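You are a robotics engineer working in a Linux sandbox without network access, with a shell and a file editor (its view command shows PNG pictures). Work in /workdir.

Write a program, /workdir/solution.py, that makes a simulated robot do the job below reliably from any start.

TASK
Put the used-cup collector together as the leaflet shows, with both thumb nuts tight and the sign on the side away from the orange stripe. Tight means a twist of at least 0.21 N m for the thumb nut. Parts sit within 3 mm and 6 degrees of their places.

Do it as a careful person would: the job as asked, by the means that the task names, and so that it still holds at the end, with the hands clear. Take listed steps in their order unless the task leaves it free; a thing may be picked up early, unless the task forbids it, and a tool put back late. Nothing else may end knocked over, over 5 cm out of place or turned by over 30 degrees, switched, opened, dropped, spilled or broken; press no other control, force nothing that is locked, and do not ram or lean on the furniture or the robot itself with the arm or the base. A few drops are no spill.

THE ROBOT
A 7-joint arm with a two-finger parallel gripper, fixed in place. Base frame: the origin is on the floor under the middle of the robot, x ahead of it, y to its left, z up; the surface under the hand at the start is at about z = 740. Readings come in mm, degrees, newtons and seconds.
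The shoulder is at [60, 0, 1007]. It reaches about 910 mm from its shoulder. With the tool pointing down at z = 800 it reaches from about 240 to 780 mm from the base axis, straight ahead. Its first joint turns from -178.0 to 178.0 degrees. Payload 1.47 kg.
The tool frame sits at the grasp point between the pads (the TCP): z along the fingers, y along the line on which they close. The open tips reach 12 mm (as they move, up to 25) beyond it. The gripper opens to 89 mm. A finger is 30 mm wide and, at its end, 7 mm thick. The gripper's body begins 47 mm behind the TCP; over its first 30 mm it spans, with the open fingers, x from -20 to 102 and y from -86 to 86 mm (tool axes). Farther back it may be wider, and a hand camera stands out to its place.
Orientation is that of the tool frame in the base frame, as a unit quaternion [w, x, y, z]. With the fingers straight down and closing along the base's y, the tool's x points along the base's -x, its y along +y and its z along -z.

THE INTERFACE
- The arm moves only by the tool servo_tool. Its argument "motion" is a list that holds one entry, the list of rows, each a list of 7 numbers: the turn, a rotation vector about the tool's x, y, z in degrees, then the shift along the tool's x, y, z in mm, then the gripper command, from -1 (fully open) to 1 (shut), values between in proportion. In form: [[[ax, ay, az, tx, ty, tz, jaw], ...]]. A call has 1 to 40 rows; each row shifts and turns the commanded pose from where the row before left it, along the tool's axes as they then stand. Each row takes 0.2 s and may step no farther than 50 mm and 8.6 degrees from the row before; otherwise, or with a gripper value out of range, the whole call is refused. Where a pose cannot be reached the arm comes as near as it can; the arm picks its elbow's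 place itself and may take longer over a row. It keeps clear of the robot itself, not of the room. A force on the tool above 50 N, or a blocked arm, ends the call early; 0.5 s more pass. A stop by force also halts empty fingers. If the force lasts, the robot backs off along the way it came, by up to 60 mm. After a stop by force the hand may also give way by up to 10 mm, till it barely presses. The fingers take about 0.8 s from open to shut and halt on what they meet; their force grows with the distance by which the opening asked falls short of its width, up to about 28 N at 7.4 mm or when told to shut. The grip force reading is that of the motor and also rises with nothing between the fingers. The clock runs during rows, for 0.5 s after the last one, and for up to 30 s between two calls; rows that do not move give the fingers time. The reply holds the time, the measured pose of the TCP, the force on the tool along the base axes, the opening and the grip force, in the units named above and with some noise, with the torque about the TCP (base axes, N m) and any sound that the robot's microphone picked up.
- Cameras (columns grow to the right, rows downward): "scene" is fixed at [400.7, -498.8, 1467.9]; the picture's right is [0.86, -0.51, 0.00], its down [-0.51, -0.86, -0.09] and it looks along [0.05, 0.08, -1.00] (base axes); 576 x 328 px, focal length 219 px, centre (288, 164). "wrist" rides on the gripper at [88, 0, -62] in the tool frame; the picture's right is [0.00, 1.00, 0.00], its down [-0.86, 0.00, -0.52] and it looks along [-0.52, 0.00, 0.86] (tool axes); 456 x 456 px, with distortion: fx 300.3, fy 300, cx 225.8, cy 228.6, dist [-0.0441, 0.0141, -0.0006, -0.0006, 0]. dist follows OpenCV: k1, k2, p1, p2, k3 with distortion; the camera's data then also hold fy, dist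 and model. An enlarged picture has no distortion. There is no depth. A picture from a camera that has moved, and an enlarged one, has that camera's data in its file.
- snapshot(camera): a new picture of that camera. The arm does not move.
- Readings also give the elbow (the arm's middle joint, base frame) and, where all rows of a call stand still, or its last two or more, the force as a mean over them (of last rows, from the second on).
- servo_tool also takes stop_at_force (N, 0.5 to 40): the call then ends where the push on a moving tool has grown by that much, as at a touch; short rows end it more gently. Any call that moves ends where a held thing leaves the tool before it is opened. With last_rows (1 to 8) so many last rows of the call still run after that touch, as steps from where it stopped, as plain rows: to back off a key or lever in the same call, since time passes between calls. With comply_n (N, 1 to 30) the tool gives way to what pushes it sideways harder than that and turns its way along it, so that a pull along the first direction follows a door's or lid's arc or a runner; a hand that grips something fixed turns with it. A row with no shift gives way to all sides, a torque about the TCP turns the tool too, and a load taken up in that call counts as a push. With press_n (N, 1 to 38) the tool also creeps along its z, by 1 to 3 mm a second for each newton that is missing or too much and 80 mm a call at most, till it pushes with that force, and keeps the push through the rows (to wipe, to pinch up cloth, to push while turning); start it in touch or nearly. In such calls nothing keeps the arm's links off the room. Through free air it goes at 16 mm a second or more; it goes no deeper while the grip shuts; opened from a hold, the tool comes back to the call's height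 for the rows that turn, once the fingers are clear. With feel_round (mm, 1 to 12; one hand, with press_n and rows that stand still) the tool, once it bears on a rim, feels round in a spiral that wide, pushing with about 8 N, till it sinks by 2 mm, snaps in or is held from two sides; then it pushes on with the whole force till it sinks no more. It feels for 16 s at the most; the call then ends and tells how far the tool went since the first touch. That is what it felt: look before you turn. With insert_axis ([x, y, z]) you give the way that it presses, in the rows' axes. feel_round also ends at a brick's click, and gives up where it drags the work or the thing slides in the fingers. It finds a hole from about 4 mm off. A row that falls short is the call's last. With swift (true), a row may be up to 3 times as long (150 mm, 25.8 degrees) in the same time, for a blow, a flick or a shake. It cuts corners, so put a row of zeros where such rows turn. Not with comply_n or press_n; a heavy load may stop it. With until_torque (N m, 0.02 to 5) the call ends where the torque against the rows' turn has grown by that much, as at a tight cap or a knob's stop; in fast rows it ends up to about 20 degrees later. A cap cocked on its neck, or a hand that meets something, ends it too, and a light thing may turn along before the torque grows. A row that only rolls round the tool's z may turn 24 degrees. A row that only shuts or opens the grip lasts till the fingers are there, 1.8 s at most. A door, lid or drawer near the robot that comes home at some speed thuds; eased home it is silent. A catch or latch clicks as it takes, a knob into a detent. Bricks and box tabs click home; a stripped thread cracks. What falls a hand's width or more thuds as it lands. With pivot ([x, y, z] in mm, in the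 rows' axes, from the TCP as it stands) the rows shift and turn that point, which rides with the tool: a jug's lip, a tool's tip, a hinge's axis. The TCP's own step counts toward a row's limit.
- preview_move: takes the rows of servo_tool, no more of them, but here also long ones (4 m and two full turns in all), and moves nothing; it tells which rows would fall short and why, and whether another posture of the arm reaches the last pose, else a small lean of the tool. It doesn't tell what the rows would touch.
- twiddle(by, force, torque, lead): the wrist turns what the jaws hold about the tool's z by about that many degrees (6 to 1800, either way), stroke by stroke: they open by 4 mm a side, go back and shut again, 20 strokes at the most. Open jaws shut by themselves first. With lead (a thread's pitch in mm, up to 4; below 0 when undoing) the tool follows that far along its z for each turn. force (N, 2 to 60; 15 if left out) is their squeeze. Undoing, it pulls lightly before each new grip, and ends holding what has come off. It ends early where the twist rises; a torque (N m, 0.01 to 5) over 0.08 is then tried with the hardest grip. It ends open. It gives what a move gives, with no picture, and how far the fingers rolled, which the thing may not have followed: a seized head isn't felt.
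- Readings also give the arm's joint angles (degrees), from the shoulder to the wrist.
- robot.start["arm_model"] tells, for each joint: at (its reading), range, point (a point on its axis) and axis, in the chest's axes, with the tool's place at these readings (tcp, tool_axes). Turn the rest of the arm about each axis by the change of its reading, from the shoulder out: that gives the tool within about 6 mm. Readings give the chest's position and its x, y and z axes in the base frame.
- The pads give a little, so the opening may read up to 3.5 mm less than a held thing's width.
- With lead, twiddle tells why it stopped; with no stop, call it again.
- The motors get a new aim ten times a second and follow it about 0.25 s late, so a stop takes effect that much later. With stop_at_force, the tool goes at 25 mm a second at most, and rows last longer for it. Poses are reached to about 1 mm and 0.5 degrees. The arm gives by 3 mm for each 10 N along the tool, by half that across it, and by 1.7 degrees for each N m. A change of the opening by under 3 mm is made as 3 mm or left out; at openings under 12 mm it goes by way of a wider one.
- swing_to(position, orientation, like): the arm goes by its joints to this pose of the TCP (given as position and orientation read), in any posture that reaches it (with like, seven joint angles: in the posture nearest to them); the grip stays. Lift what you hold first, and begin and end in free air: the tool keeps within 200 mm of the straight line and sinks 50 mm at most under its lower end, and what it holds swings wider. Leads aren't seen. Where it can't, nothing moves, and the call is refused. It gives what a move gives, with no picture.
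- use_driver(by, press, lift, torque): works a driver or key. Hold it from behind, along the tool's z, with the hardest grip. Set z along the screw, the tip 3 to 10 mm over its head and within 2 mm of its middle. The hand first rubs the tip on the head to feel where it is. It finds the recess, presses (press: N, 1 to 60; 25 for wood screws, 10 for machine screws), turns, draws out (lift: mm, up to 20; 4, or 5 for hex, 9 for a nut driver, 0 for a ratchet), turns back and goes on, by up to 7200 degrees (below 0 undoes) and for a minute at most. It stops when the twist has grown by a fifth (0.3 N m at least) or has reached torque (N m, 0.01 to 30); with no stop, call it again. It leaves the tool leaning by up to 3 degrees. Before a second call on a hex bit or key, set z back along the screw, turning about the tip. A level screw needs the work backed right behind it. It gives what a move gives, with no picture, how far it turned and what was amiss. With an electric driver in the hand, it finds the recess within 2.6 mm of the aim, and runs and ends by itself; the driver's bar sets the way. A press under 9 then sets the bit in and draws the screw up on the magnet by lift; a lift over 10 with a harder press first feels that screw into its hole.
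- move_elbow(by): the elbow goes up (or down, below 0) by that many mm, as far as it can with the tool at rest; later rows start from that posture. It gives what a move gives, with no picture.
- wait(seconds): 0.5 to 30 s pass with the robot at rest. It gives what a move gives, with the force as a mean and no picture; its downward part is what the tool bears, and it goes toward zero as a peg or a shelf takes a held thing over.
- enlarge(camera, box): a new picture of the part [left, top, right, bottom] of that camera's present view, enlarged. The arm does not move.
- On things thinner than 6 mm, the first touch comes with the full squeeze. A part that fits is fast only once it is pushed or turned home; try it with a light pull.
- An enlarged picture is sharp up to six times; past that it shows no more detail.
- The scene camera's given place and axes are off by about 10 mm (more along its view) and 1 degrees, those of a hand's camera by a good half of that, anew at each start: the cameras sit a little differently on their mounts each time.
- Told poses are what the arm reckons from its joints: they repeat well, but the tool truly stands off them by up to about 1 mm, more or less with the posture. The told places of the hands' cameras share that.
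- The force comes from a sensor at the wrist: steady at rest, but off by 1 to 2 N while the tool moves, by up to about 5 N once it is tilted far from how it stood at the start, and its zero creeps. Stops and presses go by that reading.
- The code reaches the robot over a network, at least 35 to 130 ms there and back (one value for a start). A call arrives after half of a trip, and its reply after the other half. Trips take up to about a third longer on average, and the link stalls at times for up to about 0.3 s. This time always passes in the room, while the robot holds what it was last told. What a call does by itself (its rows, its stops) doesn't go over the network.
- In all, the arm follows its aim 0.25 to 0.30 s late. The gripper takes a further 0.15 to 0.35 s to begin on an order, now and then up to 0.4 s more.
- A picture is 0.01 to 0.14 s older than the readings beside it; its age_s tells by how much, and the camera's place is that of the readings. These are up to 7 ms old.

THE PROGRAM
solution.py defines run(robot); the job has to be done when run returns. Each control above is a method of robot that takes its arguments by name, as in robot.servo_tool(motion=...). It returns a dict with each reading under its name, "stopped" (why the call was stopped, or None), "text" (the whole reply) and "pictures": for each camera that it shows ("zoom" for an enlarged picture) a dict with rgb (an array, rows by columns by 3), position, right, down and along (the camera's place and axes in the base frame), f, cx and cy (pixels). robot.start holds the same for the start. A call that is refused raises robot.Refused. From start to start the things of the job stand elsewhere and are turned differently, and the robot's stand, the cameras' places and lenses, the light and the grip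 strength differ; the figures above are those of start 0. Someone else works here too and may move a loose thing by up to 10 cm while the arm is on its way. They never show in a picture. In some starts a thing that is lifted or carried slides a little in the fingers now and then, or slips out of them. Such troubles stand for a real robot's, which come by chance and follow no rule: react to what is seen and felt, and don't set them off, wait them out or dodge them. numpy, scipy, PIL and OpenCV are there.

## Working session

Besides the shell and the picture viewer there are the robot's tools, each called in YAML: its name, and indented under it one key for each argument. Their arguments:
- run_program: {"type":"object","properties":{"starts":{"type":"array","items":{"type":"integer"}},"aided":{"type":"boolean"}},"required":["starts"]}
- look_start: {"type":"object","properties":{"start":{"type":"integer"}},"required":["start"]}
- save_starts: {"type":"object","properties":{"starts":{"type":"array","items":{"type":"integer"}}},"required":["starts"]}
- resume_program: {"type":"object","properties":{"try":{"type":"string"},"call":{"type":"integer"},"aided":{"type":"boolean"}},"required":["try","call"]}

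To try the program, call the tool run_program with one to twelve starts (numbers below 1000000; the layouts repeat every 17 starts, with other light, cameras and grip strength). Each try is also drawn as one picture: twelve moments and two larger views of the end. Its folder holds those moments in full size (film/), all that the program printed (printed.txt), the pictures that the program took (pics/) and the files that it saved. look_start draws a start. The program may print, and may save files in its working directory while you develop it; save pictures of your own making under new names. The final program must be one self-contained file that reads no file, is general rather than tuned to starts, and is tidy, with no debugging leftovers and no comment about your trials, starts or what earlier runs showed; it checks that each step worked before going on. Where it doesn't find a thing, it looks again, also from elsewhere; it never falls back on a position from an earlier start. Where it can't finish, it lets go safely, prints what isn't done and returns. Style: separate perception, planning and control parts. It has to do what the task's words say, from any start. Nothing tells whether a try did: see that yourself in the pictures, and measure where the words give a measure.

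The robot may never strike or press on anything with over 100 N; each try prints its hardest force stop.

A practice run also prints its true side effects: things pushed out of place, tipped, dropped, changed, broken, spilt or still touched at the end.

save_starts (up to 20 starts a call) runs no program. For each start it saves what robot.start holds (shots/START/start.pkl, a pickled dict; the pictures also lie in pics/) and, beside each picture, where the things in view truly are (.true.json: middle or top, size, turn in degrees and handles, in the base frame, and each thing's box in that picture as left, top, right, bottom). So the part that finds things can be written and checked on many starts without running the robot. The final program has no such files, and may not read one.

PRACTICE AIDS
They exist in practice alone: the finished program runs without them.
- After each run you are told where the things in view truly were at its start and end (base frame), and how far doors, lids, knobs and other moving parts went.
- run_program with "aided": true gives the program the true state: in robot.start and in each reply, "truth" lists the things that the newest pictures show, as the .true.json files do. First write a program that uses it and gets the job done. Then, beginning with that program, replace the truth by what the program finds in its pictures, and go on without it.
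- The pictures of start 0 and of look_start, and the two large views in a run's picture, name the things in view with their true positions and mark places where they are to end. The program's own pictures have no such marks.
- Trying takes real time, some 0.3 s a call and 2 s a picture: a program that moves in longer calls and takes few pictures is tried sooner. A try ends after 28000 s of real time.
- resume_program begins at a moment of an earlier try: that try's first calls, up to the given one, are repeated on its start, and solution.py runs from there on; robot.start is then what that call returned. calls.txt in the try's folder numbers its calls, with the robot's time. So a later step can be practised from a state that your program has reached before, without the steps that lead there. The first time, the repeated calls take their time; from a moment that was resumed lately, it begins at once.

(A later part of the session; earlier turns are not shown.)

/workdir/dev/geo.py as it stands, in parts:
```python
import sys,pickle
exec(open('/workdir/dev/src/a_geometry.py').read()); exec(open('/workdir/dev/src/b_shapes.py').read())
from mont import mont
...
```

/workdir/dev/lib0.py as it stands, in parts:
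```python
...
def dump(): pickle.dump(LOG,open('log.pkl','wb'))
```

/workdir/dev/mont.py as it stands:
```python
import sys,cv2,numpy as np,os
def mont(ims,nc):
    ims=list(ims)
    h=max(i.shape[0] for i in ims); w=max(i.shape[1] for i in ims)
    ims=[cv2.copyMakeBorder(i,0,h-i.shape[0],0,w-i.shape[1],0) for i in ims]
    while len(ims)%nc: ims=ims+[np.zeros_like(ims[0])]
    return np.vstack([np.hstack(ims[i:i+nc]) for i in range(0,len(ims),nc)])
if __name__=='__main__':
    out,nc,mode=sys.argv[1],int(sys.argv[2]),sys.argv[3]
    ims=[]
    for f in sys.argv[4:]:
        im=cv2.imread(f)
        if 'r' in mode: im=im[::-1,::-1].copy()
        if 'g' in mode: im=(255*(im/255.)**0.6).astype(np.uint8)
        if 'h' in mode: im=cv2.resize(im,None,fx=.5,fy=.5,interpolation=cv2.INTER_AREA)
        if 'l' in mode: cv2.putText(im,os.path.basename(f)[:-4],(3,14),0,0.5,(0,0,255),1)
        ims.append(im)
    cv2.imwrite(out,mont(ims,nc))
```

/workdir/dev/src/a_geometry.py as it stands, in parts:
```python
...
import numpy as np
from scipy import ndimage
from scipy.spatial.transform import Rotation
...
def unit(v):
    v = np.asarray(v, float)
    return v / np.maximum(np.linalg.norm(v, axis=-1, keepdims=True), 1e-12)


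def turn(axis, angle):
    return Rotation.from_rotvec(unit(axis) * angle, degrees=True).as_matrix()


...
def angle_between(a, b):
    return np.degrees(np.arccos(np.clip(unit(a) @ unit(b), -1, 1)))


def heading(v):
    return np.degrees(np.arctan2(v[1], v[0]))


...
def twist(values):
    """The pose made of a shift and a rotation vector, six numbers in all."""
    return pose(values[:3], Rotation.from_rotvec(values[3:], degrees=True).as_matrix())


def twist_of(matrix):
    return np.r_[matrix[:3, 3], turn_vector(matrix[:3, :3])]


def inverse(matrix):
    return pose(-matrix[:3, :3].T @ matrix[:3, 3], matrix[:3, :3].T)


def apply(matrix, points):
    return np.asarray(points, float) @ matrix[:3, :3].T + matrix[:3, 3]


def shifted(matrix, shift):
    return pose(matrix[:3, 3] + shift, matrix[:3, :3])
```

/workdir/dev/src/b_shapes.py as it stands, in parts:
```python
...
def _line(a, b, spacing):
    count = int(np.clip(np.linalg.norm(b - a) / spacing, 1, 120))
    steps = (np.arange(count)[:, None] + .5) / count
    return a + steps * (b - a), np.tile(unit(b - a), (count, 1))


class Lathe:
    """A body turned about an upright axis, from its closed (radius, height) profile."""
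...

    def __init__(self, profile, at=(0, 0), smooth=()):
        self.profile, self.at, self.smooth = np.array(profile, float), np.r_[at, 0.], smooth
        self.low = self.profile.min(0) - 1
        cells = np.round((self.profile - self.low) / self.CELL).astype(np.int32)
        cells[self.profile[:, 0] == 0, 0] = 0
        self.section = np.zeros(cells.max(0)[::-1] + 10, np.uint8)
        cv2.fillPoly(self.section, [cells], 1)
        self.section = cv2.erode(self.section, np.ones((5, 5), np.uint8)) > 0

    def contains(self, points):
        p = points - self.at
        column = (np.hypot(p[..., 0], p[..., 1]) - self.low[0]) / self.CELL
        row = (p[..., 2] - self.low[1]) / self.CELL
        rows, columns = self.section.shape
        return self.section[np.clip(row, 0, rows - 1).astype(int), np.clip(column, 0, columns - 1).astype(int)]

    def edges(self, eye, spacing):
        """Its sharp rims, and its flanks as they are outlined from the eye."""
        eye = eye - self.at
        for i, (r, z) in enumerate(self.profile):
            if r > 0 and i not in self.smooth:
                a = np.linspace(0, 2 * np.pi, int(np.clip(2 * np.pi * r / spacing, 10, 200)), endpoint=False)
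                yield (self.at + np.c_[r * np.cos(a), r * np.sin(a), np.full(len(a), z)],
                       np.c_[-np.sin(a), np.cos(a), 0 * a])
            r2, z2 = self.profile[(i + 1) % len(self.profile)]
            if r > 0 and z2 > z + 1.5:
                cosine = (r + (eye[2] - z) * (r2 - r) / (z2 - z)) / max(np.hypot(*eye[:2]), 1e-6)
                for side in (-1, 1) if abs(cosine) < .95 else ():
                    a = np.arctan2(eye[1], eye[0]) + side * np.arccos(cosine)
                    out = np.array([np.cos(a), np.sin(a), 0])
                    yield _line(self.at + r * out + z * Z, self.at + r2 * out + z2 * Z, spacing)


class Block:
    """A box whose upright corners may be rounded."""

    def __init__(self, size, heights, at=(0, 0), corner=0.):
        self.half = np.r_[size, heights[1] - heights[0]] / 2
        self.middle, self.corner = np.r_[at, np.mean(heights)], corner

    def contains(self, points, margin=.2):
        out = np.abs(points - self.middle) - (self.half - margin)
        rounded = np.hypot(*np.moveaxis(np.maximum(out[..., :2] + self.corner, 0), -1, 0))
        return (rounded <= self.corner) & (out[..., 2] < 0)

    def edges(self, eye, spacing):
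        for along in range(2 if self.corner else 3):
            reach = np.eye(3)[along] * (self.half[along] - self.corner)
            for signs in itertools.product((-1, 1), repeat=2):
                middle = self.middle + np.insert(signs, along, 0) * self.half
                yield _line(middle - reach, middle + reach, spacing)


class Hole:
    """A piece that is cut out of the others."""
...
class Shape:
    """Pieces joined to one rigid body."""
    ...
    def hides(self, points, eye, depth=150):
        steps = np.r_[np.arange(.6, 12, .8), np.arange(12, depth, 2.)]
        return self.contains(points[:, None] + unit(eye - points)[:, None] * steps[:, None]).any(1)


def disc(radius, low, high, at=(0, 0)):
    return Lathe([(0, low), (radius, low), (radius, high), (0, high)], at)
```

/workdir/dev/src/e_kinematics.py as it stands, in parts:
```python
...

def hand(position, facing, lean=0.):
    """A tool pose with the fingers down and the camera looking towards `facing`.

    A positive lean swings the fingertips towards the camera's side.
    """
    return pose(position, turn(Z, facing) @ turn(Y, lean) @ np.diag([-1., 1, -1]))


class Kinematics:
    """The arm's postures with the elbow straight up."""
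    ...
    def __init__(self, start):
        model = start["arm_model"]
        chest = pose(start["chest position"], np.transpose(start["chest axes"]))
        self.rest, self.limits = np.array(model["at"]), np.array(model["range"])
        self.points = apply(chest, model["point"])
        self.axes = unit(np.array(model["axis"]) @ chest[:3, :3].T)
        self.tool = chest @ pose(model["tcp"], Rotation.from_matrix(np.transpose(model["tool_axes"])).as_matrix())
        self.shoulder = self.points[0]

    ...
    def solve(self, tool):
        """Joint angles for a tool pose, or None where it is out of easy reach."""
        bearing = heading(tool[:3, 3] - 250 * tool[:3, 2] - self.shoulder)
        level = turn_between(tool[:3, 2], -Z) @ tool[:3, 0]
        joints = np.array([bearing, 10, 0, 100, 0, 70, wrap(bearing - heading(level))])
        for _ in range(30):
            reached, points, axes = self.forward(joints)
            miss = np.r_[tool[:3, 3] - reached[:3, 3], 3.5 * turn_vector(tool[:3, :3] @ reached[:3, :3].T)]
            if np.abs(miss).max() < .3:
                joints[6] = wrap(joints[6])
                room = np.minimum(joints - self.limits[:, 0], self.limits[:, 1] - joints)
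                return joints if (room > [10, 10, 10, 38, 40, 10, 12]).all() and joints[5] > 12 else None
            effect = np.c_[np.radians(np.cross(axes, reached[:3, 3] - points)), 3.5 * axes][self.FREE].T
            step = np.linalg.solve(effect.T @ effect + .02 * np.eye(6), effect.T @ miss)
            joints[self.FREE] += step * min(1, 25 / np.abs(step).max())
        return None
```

```bash
cd /workdir/dev/src; python3 - <<'E'
s=open('b_shapes.py').read()
old=s[s.index('    def edges(self, eye, spacing):\n        """Its sharp'):s.index('class Block')]
new='''    def edges(self, eye, spacing):
        """Its sharp rims, and its flanks and soft rims where they outline it for the eye."""
        eye = eye - self.at
        steps = np.roll(self.profile, -1, 0) - self.profile
        for i, (r, z) in enumerate(self.profile):
            if r == 0:
                continue
            a = np.linspace(0, 2 * np.pi, int(np.clip(2 * np.pi * r / spacing, 10, 200)), endpoint=False)
            if i in self.soft:
                sight = np.c_[np.full(len(a), z - eye[2]), eye[0] * np.cos(a) + eye[1] * np.sin(a) - r]
                a = a[(sight @ steps[i - 1]) * (sight @ steps[i]) < 0]
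            yield (self.at + np.c_[r * np.cos(a), r * np.sin(a), np.full(len(a), z)],
                   np.c_[-np.sin(a), np.cos(a), 0 * a])
            widening, rise = steps[i]
            if rise > 1.6:
                cosine = (r + (eye[2] - z) * widening / rise) / max(np.hypot(*eye[:2]), 1e-6)
                for side in (-1, 1) if abs(cosine) < .95 else ():
                    a = np.arctan2(eye[1], eye[0]) + side * np.arccos(cosine)
                    out = np.array([np.cos(a), np.sin(a), 0])
                    foot = self.at + r * out + z * Z
                    yield _line(foot, foot + widening * out + rise * Z, spacing)


'''
s=s.replace(old,new).replace('smooth=()','soft=()').replace('self.smooth = np.array(profile, float), np.r_[at, 0.], smooth','self.soft = np.array(profile, float), np.r_[at, 0.], soft')
s+='''class Bulk:
    """An upright box (length, width) or cylinder (diameter,) that a thing fills."""

    def __init__(self, size, heights, at=(0, 0)):
        self.round = len(size) == 1
        self.half = np.array([size[0], size[-1], heights[1] - heights[0]]) / 2
        self.middle = np.r_[at, np.mean(heights)]

    def distance(self, points):
        out = np.abs(points - self.middle)
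        if self.round:
            out = np.stack([np.hypot(out[..., 0], out[..., 1]), out[..., 2]], -1) - self.half[1:]
        else:
            out = out - self.half
        return np.linalg.norm(np.maximum(out, 0), axis=-1) + np.minimum(out.max(-1), 0)

    def skin(self, spacing):
        """Points on its surface."""
        x, y, z = (np.linspace(-h, h, int(2 * h / spacing) + 2) for h in self.half)
        if self.round:
            a = np.linspace(0, 2 * np.pi, 16, endpoint=False)
            points = [(self.half[0] * np.cos(b), self.half[0] * np.sin(b), h) for b in a for h in z]
        else:
            points = [p for p in itertools.product(x, y, z) if (np.abs(p) >= self.half - 1e-6).any()]
        return self.middle + np.array(points)


class Part:
    """A kind of thing: its looks, the room it takes and the ways it can lie on the table.

    Its frame has the origin under its middle and z up, as it stands in the collector.
    """

    def __init__(self, name, shape, bulk, paint=None, painted=None, rests=(np.eye(4),), symmetry=0):
        self.name, self.shape, self.bulk, self.paint = name, shape, bulk, paint
        self.rests = rests
        self.symmetry = symmetry  # the turn about z after which it looks the same; 0 if it is round
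        self.skin = np.vstack([piece.skin(20) for piece in bulk])
        low, high = self.skin.min(0), self.skin.max(0)
        self.middle, self.size = (low + high) / 2, np.linalg.norm(high - low)
        tried = np.random.default_rng(0).uniform(low, high, (6000, 3))
        self.flecks = tried[(painted or shape).contains(tried)][:40]

    def distance(self, at, points):
        local = apply(inverse(at), points)
        return np.min([piece.distance(local) for piece in self.bulk], 0)


def lying(tilt, height):
    return pose((0, 0, height), turn(Y, tilt))


'''
open('b_shapes.py','w').write(s)
s=open('e_kinematics.py').read()
s=s.replace('''                room = np.minimum(joints - self.limits[:, 0], self.limits[:, 1] - joints)
                return joints if (room > [10, 10, 10, 38, 40, 10, 12]).all() and joints[5] > 12 else None''','''                return joints if ((joints > self.lowest) & (joints < self.highest)).all() else None''')
s=s.replace('''        self.rest, self.limits = np.array(model["at"]), np.array(model["range"])
''','''        self.rest, limits = np.array(model["at"]), np.array(model["range"])
        self.lowest = np.maximum(limits[:, 0] + 10, [-180, -180, -180, 36, -120, 12, -180])
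        self.highest = np.minimum(limits[:, 1] - 10, [180, 180, 180, 180, 120, 180, 180])
''')
open('e_kinematics.py','w').write(s)
E
cat > c_parts.py <<'E'
DECK = 14.      # top of the base's slab
SPIGOT_Y = 82.  # the tubes' seats, to either side of the middle
POST_Y = 147.
POST_TOP = 167.
PLATE_FOOT = DECK + 130
PLATE_TOP = 6.
COLLAR_TOP = 22.
SLOT_X = 45.
SLOT_TOP = 20.
SPOUT = 36.     # length of the funnel's spout
LEDGE = 59.     # height of the ledge in the funnel
SIDES = (-1, 1)

_SPIGOTS = [Lathe([(0, DECK), (42.4, DECK), (42.4, DECK + 7), (39, DECK + 12), (0, DECK + 12)],
                  (0, side * SPIGOT_Y), soft=[2]) for side in SIDES]
_RING = Lathe([(27.9, DECK), (32, DECK), (32, DECK + 8), (29.4, DECK + 8), (27.9, DECK + 6.5)], soft=[4])
_POSTS = [Lathe([(0, DECK), (4, DECK), (4, POST_TOP - 1.2), (3, POST_TOP), (0, POST_TOP)],
                (0, side * POST_Y), soft=[2]) for side in SIDES]
_COLLAR = Lathe([(10.5, PLATE_TOP), (19, PLATE_TOP), (19, COLLAR_TOP), (12, COLLAR_TOP), (10.5, COLLAR_TOP - 1.5)],
                soft=[0, 4])

BASE = Part("base", Shape(*_SPIGOTS, _RING, *_POSTS),
            [Bulk((116, 330), (0, DECK + 12))] + [Bulk((8,), (0, POST_TOP), (0, side * POST_Y)) for side in SIDES],
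            "dark", Shape(*_SPIGOTS), symmetry=180)
BOTTLE = Part("drain bottle",
              Shape(Lathe([(0, 0), (27, 0), (27, 93), (15.5, 108), (15.5, 120), (13.5, 120), (13.5, 2), (0, 2)],
                          soft=[2, 3, 6])),
              [Bulk((54,), (0, 100)), Bulk((31,), (100, 120))], "pale",
              Shape(disc(24, 5, 85)), [np.eye(4), lying(90, 27)])
TUBE = Part("cup tube", Shape(Lathe([(43, 0), (46, 0), (46, 130), (43, 130)])),
            [Bulk((92,), (0, 130))], "green", rests=[np.eye(4), lying(90, 46)])
PLATE = Part("top plate",
             Shape(Block((110, 330), (1, PLATE_TOP), corner=12), _COLLAR,
                   Block((10.8, 66.8), (PLATE_TOP, SLOT_TOP), (SLOT_X, 0), corner=2),
                   Hole(Block((4.7, 60.7), (PLATE_TOP, SLOT_TOP), (SLOT_X, 0))),
                   *[Hole(disc(radius, 1, PLATE_TOP, (0, side * y)))
                     for radius, y in ((41.45, SPIGOT_Y), (4.7, POST_Y)) for side in SIDES]),
             [Bulk((110, 330), (0, PLATE_TOP)), Bulk((38,), (0, COLLAR_TOP)),
              Bulk((11, 67), (0, SLOT_TOP), (SLOT_X, 0))], "dark", rests=[pose((0, 0, 8))], symmetry=360)
NUT = Part("thumb nut", Shape(Lathe([(4.3, 0), (14.5, 0), (14.2, 15), (4.3, 15)], soft=[0])),
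           [Bulk((30,), (0, 15))], "dark", rests=[np.eye(4), lying(90, 15)])
FUNNEL = Part("drain funnel",
              Shape(Lathe([(7.5, 0), (8.6, 0), (10, 1.5), (10, SPOUT), (15, SPOUT), (29, 53.7), (29, 70), (26.5, 70),
                           (26.5, LEDGE), (21, LEDGE), (21, 52), (7.5, 40)], soft=[0, 1, 2, 3, 4, 5, 8, 10, 11])),
              [Bulk((20,), (0, SPOUT)), Bulk((44,), (SPOUT, 47)), Bulk((58,), (47, 70))], "orange",
              rests=[np.eye(4), lying(70.5, 9.9), lying(180, 70)])
STRAINER = Part("strainer",
                Shape(Lathe([(0, 0), (24.5, 0), (24.5, 2), (6, 2), (6, 24), (5.2, 25), (0, 25)], soft=[1, 4])),
                [Bulk((49,), (0, 2)), Bulk((12,), (0, 25))], "neutral",
                rests=[np.eye(4), lying(130, 20.1), lying(180, 25)])
SIGN = Part("sign", Shape(Block((4, 60), (0, 110))), [Bulk((4, 60), (0, 110))], "yellow",
            Shape(Block((4, 56), (20, 108))), [np.eye(4), lying(90, 2)], symmetry=180)
FUNNEL_STAND = Part("funnel's stand", Shape(Lathe([(10.5, 0), (16, 0), (16, 36), (11.5, 36), (10.5, 35)], soft=[0, 4])),
                    [Bulk((32,), (0, 36))], "blue")


E
cat > d_perception.py <<'E'
# ============================================================================
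# Perception
# ============================================================================

def tip_reach(opening):
    """How far the fingertips stand out beyond the TCP: the fingers swing on 55 mm links."""
    return np.sqrt(55 ** 2 - (opening / 2 - 9) ** 2) - 29.9


def finger_corners(opening):
    """For each finger, the corners of its tapering stretches, in the tool frame."""
    sections = [(0, 7), (18, 10), (38, 16), (50, 36), (75, 42)]
    return [np.array([(x, side * (opening / 2 + y), tip_reach(opening) - back)
                      for back, thickness in stretch for y in (0, thickness) for x in (-15, 15)])
            for side in SIDES for stretch in zip(sections, sections[1:])]


class Camera:
    """The hand camera: its told place on the tool, and how it truly sits on its mount."""

    def __init__(self, picture, tool):
        self.on_tool = inverse(tool) @ self.told_pose(picture)
        self.focal, self.centre = picture["f"], np.array([picture["cx"], picture["cy"]])
        self.width = picture["rgb"].shape[1]
        self.mount = np.eye(4)

    @staticmethod
    def told_pose(picture):
        axes = np.c_[picture["right"], picture["down"], picture["along"]]
        return pose(picture["position"], Rotation.from_matrix(axes).as_matrix())

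    def box_around(self, tool, points):
        """The square of the picture that holds these points."""
        seen = apply(inverse(tool @ self.on_tool @ self.mount), points)
        pixels = np.clip(seen[:, :2] / np.maximum(seen[:, 2:], 1) * self.focal + self.centre, 0, self.width)
        low, high = pixels.min(0), pixels.max(0)
        side = int(np.clip((high - low).max() + 10, self.width / 5, self.width))
        left, top = np.clip((low + high - side) / 2, 0, self.width - side).astype(int).tolist()
        return [left, top, left + side, top + side]


class View:
    """One undistorted picture of the hand camera."""

    def __init__(self, camera, picture, opening):
        self.camera, self.told = camera, camera.told_pose(picture)
        self.tool = self.told @ inverse(camera.on_tool)
        self.focal, self.centre = picture["f"], np.array([picture["cx"], picture["cy"]]) - .5
        self.rgb = cv2.GaussianBlur(picture["rgb"].astype(np.float32), (0, 0), .9)
        self.free = np.zeros(self.rgb.shape[:2], np.uint8)
        self.free[4:-4, 4:-4] = 1
        for corners in finger_corners(opening):
            self.cover(apply(self.tool, corners))
        across, down = (cv2.Sobel(self.rgb, cv2.CV_32F, dx, 1 - dx, scale=1 / 8) for dx in (1, 0))
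        xx, yy, xy = (across ** 2).sum(2), (down ** 2).sum(2), (across * down).sum(2)
        self.grain = max(np.sqrt(np.median(xx + yy)), .5)
        self._directions = {0: np.dstack([xx - yy, 2 * xy]) / (xx + yy + (2.5 * self.grain) ** 2)[..., None]}
        self._paints = {}

    @property
    def pose(self):
        return self.told @ self.camera.mount

    def project(self, points, camera_pose=None):
        seen = apply(inverse(self.pose if camera_pose is None else camera_pose), points)
        return seen[..., :2] / np.maximum(seen[..., 2:], 1) * self.focal + self.centre

    def scale(self, point):
        """mm per pixel at a point."""
        return np.linalg.norm(point - self.pose[:3, 3]) / self.focal

    def cover(self, corners, margin=1.):
        """Leaves out the stretch of the picture that a convex thing hides."""
        hull = cv2.convexHull(np.clip(self.project(corners), -5000, 5000).astype(np.int32))
        cv2.fillPoly(self.free, [hull], 0)
        cv2.polylines(self.free, [hull], True, 0, 4 + int(2 * margin / self.scale(corners.mean(0))))

    def read(self, layer, pixels):
        """A layer's values at these pixels, and whether each is in clear view."""
        x, y = (np.clip(pixels[..., i] + .5, 0, layer.shape[1 - i] - 1).astype(int) for i in (0, 1))
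        return layer[y, x], self.free[y, x] > 0

    def directions(self, blur):
        """The edges' doubled normal directions; near unit length on any clear edge."""
        blur = round(blur)
        if blur not in self._directions:
            self._directions[blur] = cv2.GaussianBlur(self._directions[0], (0, 0), blur)
        return self._directions[blur]

    def paint(self, name):
        """Where the picture has this kind of colour."""
        if name not in self._paints:
            r, g, b = np.moveaxis(self.rgb + 4, 2, 0)
            neutral = (np.abs(np.log(b / r)) < .33) & (np.abs(np.log(g * g / (r * b))) < .3)
            self._paints[name] = {
                "green": (g > 1.3 * r) & (g > 1.08 * b),
                "orange": (r > 1.3 * g) & (r > 1.7 * b),
                "yellow": (g > 1.5 * b) & (r > .85 * g) & (r < 1.4 * g),
                "blue": (b > 1.25 * r) & (b > g),
                "dark": (g < 1.15 * np.median(g)) & (b < 1.6 * r) & (r < 1.3 * b) & (g < 1.3 * r),
                "pale": neutral & (g > .6 * np.median(g)),
                "neutral": neutral}[name]
        return self._paints[name]

    def outline(self, shape, at, spacing=5):
        """The shape's edge points that face the camera, and their normals in the picture."""
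        eye = apply(inverse(at), self.pose[:3, 3])
        points, ways = shape.edges(eye, spacing * self.scale(at[:3, 3]))
        pixels = self.project(apply(at, points))
        keep = (np.abs(pixels / len(self.free) - .5) < .6).all(1)
        keep[keep] = ~shape.hides(points[keep], eye)
        along = unit(self.project(apply(at, points[keep] + .1 * ways[keep])) - pixels[keep])
        return points[keep], np.c_[along[:, 1], -along[:, 0]]

    def edge_match(self, points, normals, blur=0):
        """How well sets of points lie on edges with these normals (up to 1), and the share in view."""
        found, clear = self.read(self.directions(blur), self.project(points))
        wanted = np.c_[normals[:, 0] ** 2 - normals[:, 1] ** 2, 2 * normals[:, 0] * normals[:, 1]]
        count = clear.sum(-1)
        return ((found * wanted).sum(-1) * clear).sum(-1) / np.maximum(count, 12), count / max(len(normals), 1)

    def paint_match(self, name, points):
        """The share of each set of points that has this colour, and the share in view."""
        found, clear = self.read(self.paint(name), self.project(points))
        return (found & clear).sum(-1) / np.maximum(clear.sum(-1), 1), clear.mean(-1)

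    def nearest_edges(self, pixels, normals, reach):
        """For each pixel, how far along its normal the nearest clear edge is, and how sure that is."""
        steps = np.arange(-reach - 1, reach + 1.01, .5)
        colours = 0
        for aside in (-2, 0, 2):
            grid = pixels[:, None] + normals[:, None] * steps[:, None] + aside * normals[:, None, ::-1] * [1, -1]
            colours += cv2.remap(self.rgb, grid.astype(np.float32), None, cv2.INTER_CUBIC,
                                 borderMode=cv2.BORDER_REPLICATE) / 3
        slope = np.linalg.norm(colours[:, 2:] - colours[:, :-2], axis=2) / self.grain
        before, here, after, steps = slope[:, :-2], slope[:, 1:-1], slope[:, 2:], steps[2:-2]
        merit = ((here > before) & (here >= after)) * (
            np.minimum(here, 8) * np.exp(-(steps / reach) ** 2) + .01 * here)
        best = np.arange(len(pixels)), merit.argmax(1)
        bend = np.minimum(before[best] - 2 * here[best] + after[best], -1e-6)
        offsets = steps[best[1]] + np.clip(.25 * (before[best] - after[best]) / bend, -.5, .5)
        return offsets, np.clip((here[best] - 1.3) / 3, 0, 1) * (merit[best] > 0) * self.read(self.free, pixels)[1]


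class Sighting:
    """A part's pose as a picture shows it, with the share of its edges that were found there."""

    def __init__(self, view, part, at):
        self.at = at
        points, normals = view.outline(part.shape, at)
        self.edges, self.in_view = view.edge_match(apply(at, points), normals)
        self.paint = view.paint_match(part.paint, apply(at, part.flecks))[0]


def measure(view, part, guess, spread, frame=None):
    """Fits a part's edges to a picture.

    `spread` is how far the guess may be off, as a twist in `frame` (the part's middle, level, if left out).
    """
    frame = pose(apply(guess, part.middle)) if frame is None else frame
    spread, local = np.maximum(spread, 1e-3), inverse(frame) @ guess

    def placed(values):
        return frame @ twist(values) @ local

    # Narrow the spread down by trying many poses on ever less blurred edges.
    random = np.random.default_rng(0)
    values, scatter = np.zeros(6), np.diag(spread ** 2.)
    for remaining in range(6, 0, -1):
        points, normals = view.outline(part.shape, placed(values), 8)
        if len(points) < 12:
            return Sighting(view, part, guess)
        tried = np.vstack([values, random.multivariate_normal(values, scatter, 500)])
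        turns = Rotation.from_rotvec(tried[:, 3:], degrees=True).as_matrix()
        moved = apply(frame, apply(local, points) @ turns.transpose(0, 2, 1) + tried[:, None, :3])
        blur = np.clip(.4 * np.abs(np.diff(view.project(moved[:40]), axis=0)).mean(), 1, 2 * remaining)
        match, in_view = view.edge_match(moved, normals, blur)
        merit = match * np.sqrt(in_view / max(in_view[0], .05)).clip(0, 1) - .002 * ((tried / spread) ** 2).sum(1)
        best = tried[np.argsort(-merit)[:20]]
        values, scatter = best[:5].mean(0), np.cov(best.T) + .02 * scatter

    # Settle on the edges themselves.
    for reach in (5, 4, 3, 3, 2.5, 2.5):
        points, normals = view.outline(part.shape, placed(values))
        if len(points) < 12:
            return Sighting(view, part, guess)
        pixels = view.project(apply(placed(values), points))
        offsets, weights = view.nearest_edges(pixels, normals, reach)
        weights = weights / (1 + (offsets / (.35 * reach)) ** 2) ** 1.5
        effect = np.array([((view.project(apply(placed(values + nudge), points)) - pixels) * normals).sum(1)
                           for nudge in 1e-3 * np.eye(6)]) / 1e-3
        values = values + np.linalg.solve((effect * weights) @ effect.T + np.diag(2 / spread ** 2),
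                                          (effect * weights) @ offsets - 2 * values / spread ** 2)
    return Sighting(view, part, placed(values))


def candidates(views, part, rests, places, step, agreeing, most=6):
    """The likeliest poses of a part that lies in one of these ways at one of these places.

    A pose counts for as much as the weakest of its `agreeing` best pictures makes of it.
    """
    found = []
    for rest in rests:
        origins = places - apply(rest, part.middle) * [1, 1, 0]
        flecks = origins[:, None] + apply(rest, part.flecks[:12])
        painted = np.array([np.all(np.greater(view.paint_match(part.paint, flecks), .55), 0) for view in views])
        likely = np.flatnonzero(painted.sum(0) >= agreeing)
        tiles = np.unique(places[likely, :2] // 90, axis=0, return_inverse=True)[1].ravel()
        for tile in np.unique(tiles):
            members = likely[tiles == tile]
            merits = np.zeros((len(views), len(members)))
            for i in np.flatnonzero(painted[:, members].any(1)):
                points, normals = views[i].outline(part.shape, shifted(rest, origins[members].mean(0)),
                                                   max(3, part.size / 40))
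                blur = .5 * step / views[i].scale(origins[members[0]])
                match, in_view = views[i].edge_match(origins[members, None] + apply(rest, points), normals, blur)
                merits[i] = match * painted[i, members] * np.minimum(in_view / .8, 1)
            merits = np.sort(merits, 0)[-agreeing]
            for _ in range(2):
                best = merits.argmax()
                found.append((merits[best], shifted(rest, origins[members[best]])))
                merits[np.linalg.norm(places[members] - places[members[best]], axis=1) < 20] = 0
    chosen = []
    for merit, at in sorted(found, key=lambda item: -item[0]):
        if len(chosen) < most and merit > .05 and not any(same_pose(part, at, other, 12, 20) for other in chosen):
            chosen.append(at)
    return chosen


def same_pose(part, a, b, distance, angle):
    """Whether two poses of a part agree, but for turns that do not show."""
    spin = angle_between(a[:3, 0], b[:3, 0]) if part.symmetry else 0
    spin = min(spin, 180 - spin) if part.symmetry == 180 else spin
    return (np.linalg.norm(apply(a, part.middle) - apply(b, part.middle)) < distance
            and max(angle_between(a[:3, 2], b[:3, 2]), spin) < angle)


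def ways_to_lie(part, rest):
    """The rest pose, turned about the upright in steps fine enough for a search."""
    if not part.symmetry and abs(rest[2, 2]) > .99:
        return [rest]
    span = part.symmetry if part.symmetry and rest[2, 2] > .99 else 360
    return [pose(rotation=turn(Z, a)) @ rest for a in np.arange(0, span, np.clip(1500 / part.size, 4, 15))]


def grid(frame, x_range, y_range, step):
    return apply(frame, list(itertools.product(np.arange(*x_range, step), np.arange(*y_range, step), [0])))


def calibrate(camera, sightings, base):
    """Sets the camera's mount so that all (view, pose) sightings of the base agree; returns the base's pose."""
    marks = np.array([(x, y, DECK + 8) for x in (-40, 40) for y in (-120, 0, 120)]
                     + [(0, side * POST_Y, .7 * POST_TOP) for side in SIDES])
    seen = [view.project(apply(at, marks)) for view, at in sightings]
    spread = np.array([8, 8, 8, 1, 1, 1, 30, 30, 1, .15, .15, 5])

    def misses(values):
        points = apply(base @ twist(values[6:]), marks)
        return np.r_[np.ravel([(view.project(points, view.told @ twist(values[:6])) - pixels)
                               * view.scale(base[:3, 3]) / .6 for (view, _), pixels in zip(sightings, seen)]),
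                     values / spread]

    values = least_squares(misses, np.zeros(12), loss="soft_l1").x
    camera.mount = twist(values[:6])
    return base @ twist(values[6:]), .6 * np.median(np.abs(misses(values)[:-12]))


E
sed -i 's/^from scipy import ndimage/from scipy.optimize import least_squares/' a_geometry.py
cd ..; cat > env.py <<'E'
import pickle,glob,time,json,sys
for f in sorted(glob.glob('/workdir/dev/src/*.py')): exec(compile(open(f).read(),f,'exec'))
from mont import mont
np.set_printoptions(suppress=True,precision=2,linewidth=200)
def overlay(view,items,sc=1):
    im=(255*(np.clip(view.rgb[...,::-1],0,255)/255.)**.7).astype(np.uint8).copy(); im[view.free==0]=im[view.free==0]//2+np.array([0,0,60],np.uint8)
    for k,(part,at) in enumerate(items):
        P,n=view.outline(part.shape,at)
        for p in view.project(apply(at,P)): cv2.circle(im,tuple(np.round(p*16).astype(int).tolist()),12,[(0,255,0),(255,0,255),(0,255,255)][k%3],-1,cv2.LINE_AA,4)
    return cv2.resize(im,None,fx=sc,fy=sc,interpolation=cv2.INTER_AREA)
E
cat > t1.py <<'E'
from env import *
NAMES={'drain bottle':BOTTLE,'top plate':PLATE,'cup tube':TUBE,'drain funnel':FUNNEL,'strainer':STRAINER,'cup sign':SIGN,'thumb nut':NUT}
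def load(n):
    L=pickle.load(open(glob.glob(f'/workdir/runs/009_start{n}/log.pkl')[0],'rb')); s=pickle.load(open(f'/workdir/shots/{n%17}/start.pkl','rb'))
    K=Kinematics(s); cam=Camera(s['pictures']['wrist'],K.tool)
    TR={(t['name'],tuple(t['centre'])):t for e in L for t in e['truth']}
    return L,cam,TR
if __name__=='__main__':
  ims=[]
  for n in (17,19,21,22,25,26,29,33):
    L,cam,TR=load(n); views=[View(cam,e['pic'],88.9) for e in L]; t0=time.time()
    b=[t for t in TR.values() if t['name']=='cup collector base'][0]
    places=grid(pose((0,0,740)),(-300,900),(-900,900),8); places=places[(np.hypot(places[:,0]-60,places[:,1])>250)&(np.hypot(places[:,0]-60,places[:,1])<750)]
    C=candidates(views[:5],BASE,ways_to_lie(BASE,np.eye(4)),places,12,1,4); t1=time.time()
    res=[]
    for c in C:
        ss=[measure(v,BASE,c,[8,8,4,.7,.7,3]) for v in views[:5] if v.paint_match('dark',apply(c,BASE.flecks))[1]>.8]
        res.append(max(ss,key=lambda s:s.edges))
    base=max(res,key=lambda s:s.edges).at
    print(n,b['centre'][:2],[(s.at[:2,3].round().tolist(),round(float(s.edges),2)) for s in res],round(t1-t0,1),round(time.time()-t1,1),[round(float(v.grain),2) for v in views[:3]])
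    base=pose([*base[:2,3],740],turn(Z,heading(base[:3,0])))
    S=[(v,measure(v,BASE,base,[9,9,5,.7,.7,2])) for v in views if v.paint_match('dark',apply(base,BASE.flecks))[1]>.9]
    base,res=calibrate(cam,[(v,s.at) for v,s in S if s.edges>.45],base)
    print('   ',[round(float(s.edges),2) for v,s in S],'mount',twist_of(cam.mount),'base',twist_of(base),res)
    S=[(v,measure(v,BASE,base,[3,3,3,.7,.7,1])) for v,_ in S]
    base,res=calibrate(cam,[(v,s.at) for v,s in S if s.edges>.45],base)
    print('   ',[round(float(s.edges),2) for v,s in S],'mount',twist_of(cam.mount),'base',twist_of(base),res)
    pickle.dump((cam.mount,base),open(f'cal{n}.pkl','wb'))
    ims.append(overlay(View(cam,L[-3]['pic'],88.9),[(BASE,base)]))
  cv2.imwrite('m1.png',mont(ims,4))
E
time python3 t1.py
```

```text
17 [325.0, -396.0] [([324.0, -397.0], 0.9), ([323.0, -399.0], 0.43), ([433.0, -564.0], 0.1), ([727.0, 251.0], 0.36)] 51.4 1.2 [1.07, 1.38, 1.26]
    [0.86, 0.83, 0.9, 0.82, 0.83] mount [ 2.45 -1.44  5.95 -0.18 -0.22 -0.2 ] base [ 325.33 -397.33  739.85   -0.07    0.1   134.95] 0.11500934616940853
    [0.86, 0.83, 0.9, 0.82, 0.84] mount [ 2.45 -1.67  6.23 -0.21 -0.22 -0.2 ] base [ 325.33 -397.35  739.81   -0.1     0.15  134.95] 0.09822362769819165
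19 [660.0, -50.0] [([657.0, -42.0], 0.82), ([654.0, -47.0], 0.33), ([657.0, -42.0], 0.41), ([570.0, 38.0], 0.35)] 50.6 1.1 [1.95, 2.07, 2.29]
    [0.79, 0.76, 0.83, 0.76] mount [ 3.9  -5.84  0.05 -0.17  0.15  0.3 ] base [659.78 -50.2  739.82   0.04   0.06  -0.06] 0.0950570795984
    [0.79, 0.77, 0.83, 0.76] mount [ 3.8  -5.96  0.12 -0.19  0.17  0.28] base [659.77 -50.19 739.76   0.06   0.07  -0.04] 0.09372189650864372
21 [396.0, -396.0] [([394.0, -393.0], 0.86), ([393.0, -394.0], 0.38), ([409.0, -390.0], 0.39), ([269.0, -478.0], 0.28)] 44.9 1.2 [2.04, 2.38, 2.07]
    [0.85, 0.86, 0.77, 0.83, 0.73] mount [-0.63 -6.17 15.23 -0.2   0.6   0.02] base [ 396.79 -396.55  739.54   -0.12   -0.03  134.92] 0.18502268183929071
    [0.86, 0.88, 0.78, 0.84, 0.75] mount [-0.59 -7.12 15.46 -0.34  0.59  0.02] base [ 396.84 -396.46  739.73   -0.06   -0.01  134.89] 0.17145384950341153
22 [460.0, -50.0] [([456.0, -47.0], 0.85), ([456.0, -47.0], 0.85), ([453.0, -51.0], 0.37), ([340.0, -279.0], 0.22)] 48.1 0.6 [1.49, 1.54, 1.84]
    [0.85, 0.77, 0.82] mount [ 5.55 -3.14  5.35  0.08 -0.16  0.28] base [459.36 -50.68 739.41  -0.04   0.03  -0.19] 0.0734307939196973
    [0.85, 0.78, 0.82] mount [ 5.56 -3.35  5.65  0.05 -0.16  0.3 ] base [459.36 -50.68 739.29  -0.04   0.04  -0.21] 0.07200694646549158
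25 [325.0, -396.0] [([324.0, -399.0], 0.88), ([122.0, -567.0], 0.26), ([325.0, -398.0], 0.38), ([122.0, -566.0], 0.26)] 42.5 1.2 [2.12, 2.49, 2.05]
    [0.82, 0.82, 0.88, 0.78, 0.72] mount [-3.71  1.62  6.04 -0.23  0.32 -0.39] base [ 324.5  -395.36  738.66    0.1     0.01  135.03] 0.16441116184811091
    [0.82, 0.82, 0.88, 0.78, 0.72] mount [-3.75  1.12  6.48 -0.3   0.33 -0.39] base [ 324.48 -395.35  738.49    0.11    0.01  135.03] 0.19062013375538447
26 [431.0, -361.0] [([430.0, -360.0], 0.91), ([430.0, -360.0], 0.91), ([354.0, -686.0], 0.41), ([351.0, -688.0], 0.38)] 46.2 1.2 [1.11, 1.48, 1.29]
    [0.86, 0.91, 0.81, 0.87, 0.8] mount [ 0.55 -1.31 -1.7  -0.25 -0.19  0.12] base [ 430.12 -357.98  739.67    0.1    -0.15  135.03] 0.2058082390421231
    [0.87, 0.91, 0.81, 0.87, 0.8] mount [ 0.57 -1.49 -1.64 -0.27 -0.19  0.12] base [ 430.11 -357.94  739.61    0.14   -0.19  135.03] 0.1751226674968058
29 [460.0, -50.0] [([459.0, -48.0], 0.86), ([502.0, -332.0], 0.17), ([394.0, -177.0], 0.24), ([459.0, -48.0], 0.86)] 30.6 0.8 [1.45, 1.55, 1.88]
    [0.86, 0.78, 0.79] mount [ 0.12 -5.45  1.68 -0.45  0.26 -0.19] base [460.68 -50.56 739.41   0.     0.02  -0.12] 0.13827942233608617
    [0.86, 0.78, 0.79] mount [ 0.11 -5.79  1.94 -0.5   0.27 -0.16] base [460.68 -50.54 739.26   0.01   0.04  -0.15] 0.11913627940158324
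33 [431.0, -431.0] [([433.0, -432.0], 0.9), ([445.0, 158.0], 0.31), ([433.0, -433.0], 0.3), ([434.0, -431.0], 0.28)] 40.5 1.0 [1.86, 2.09, 1.82]
    [0.85, 0.89, 0.73, 0.87, 0.77] mount [ 1.4  -1.68 -6.27 -0.52 -0.19 -0.57] base [ 433.05 -430.91  740.32   -0.1    -0.18  135.21] 0.24862309360986654
    [0.85, 0.9, 0.74, 0.86, 0.77] mount [ 1.53 -1.79 -6.39 -0.53 -0.21 -0.59] base [ 433.11 -430.89  740.3    -0.15   -0.21  135.21] 0.24736211803339592
real	6m17.867s
user	6m11.582s
sys	0m2.005s
```

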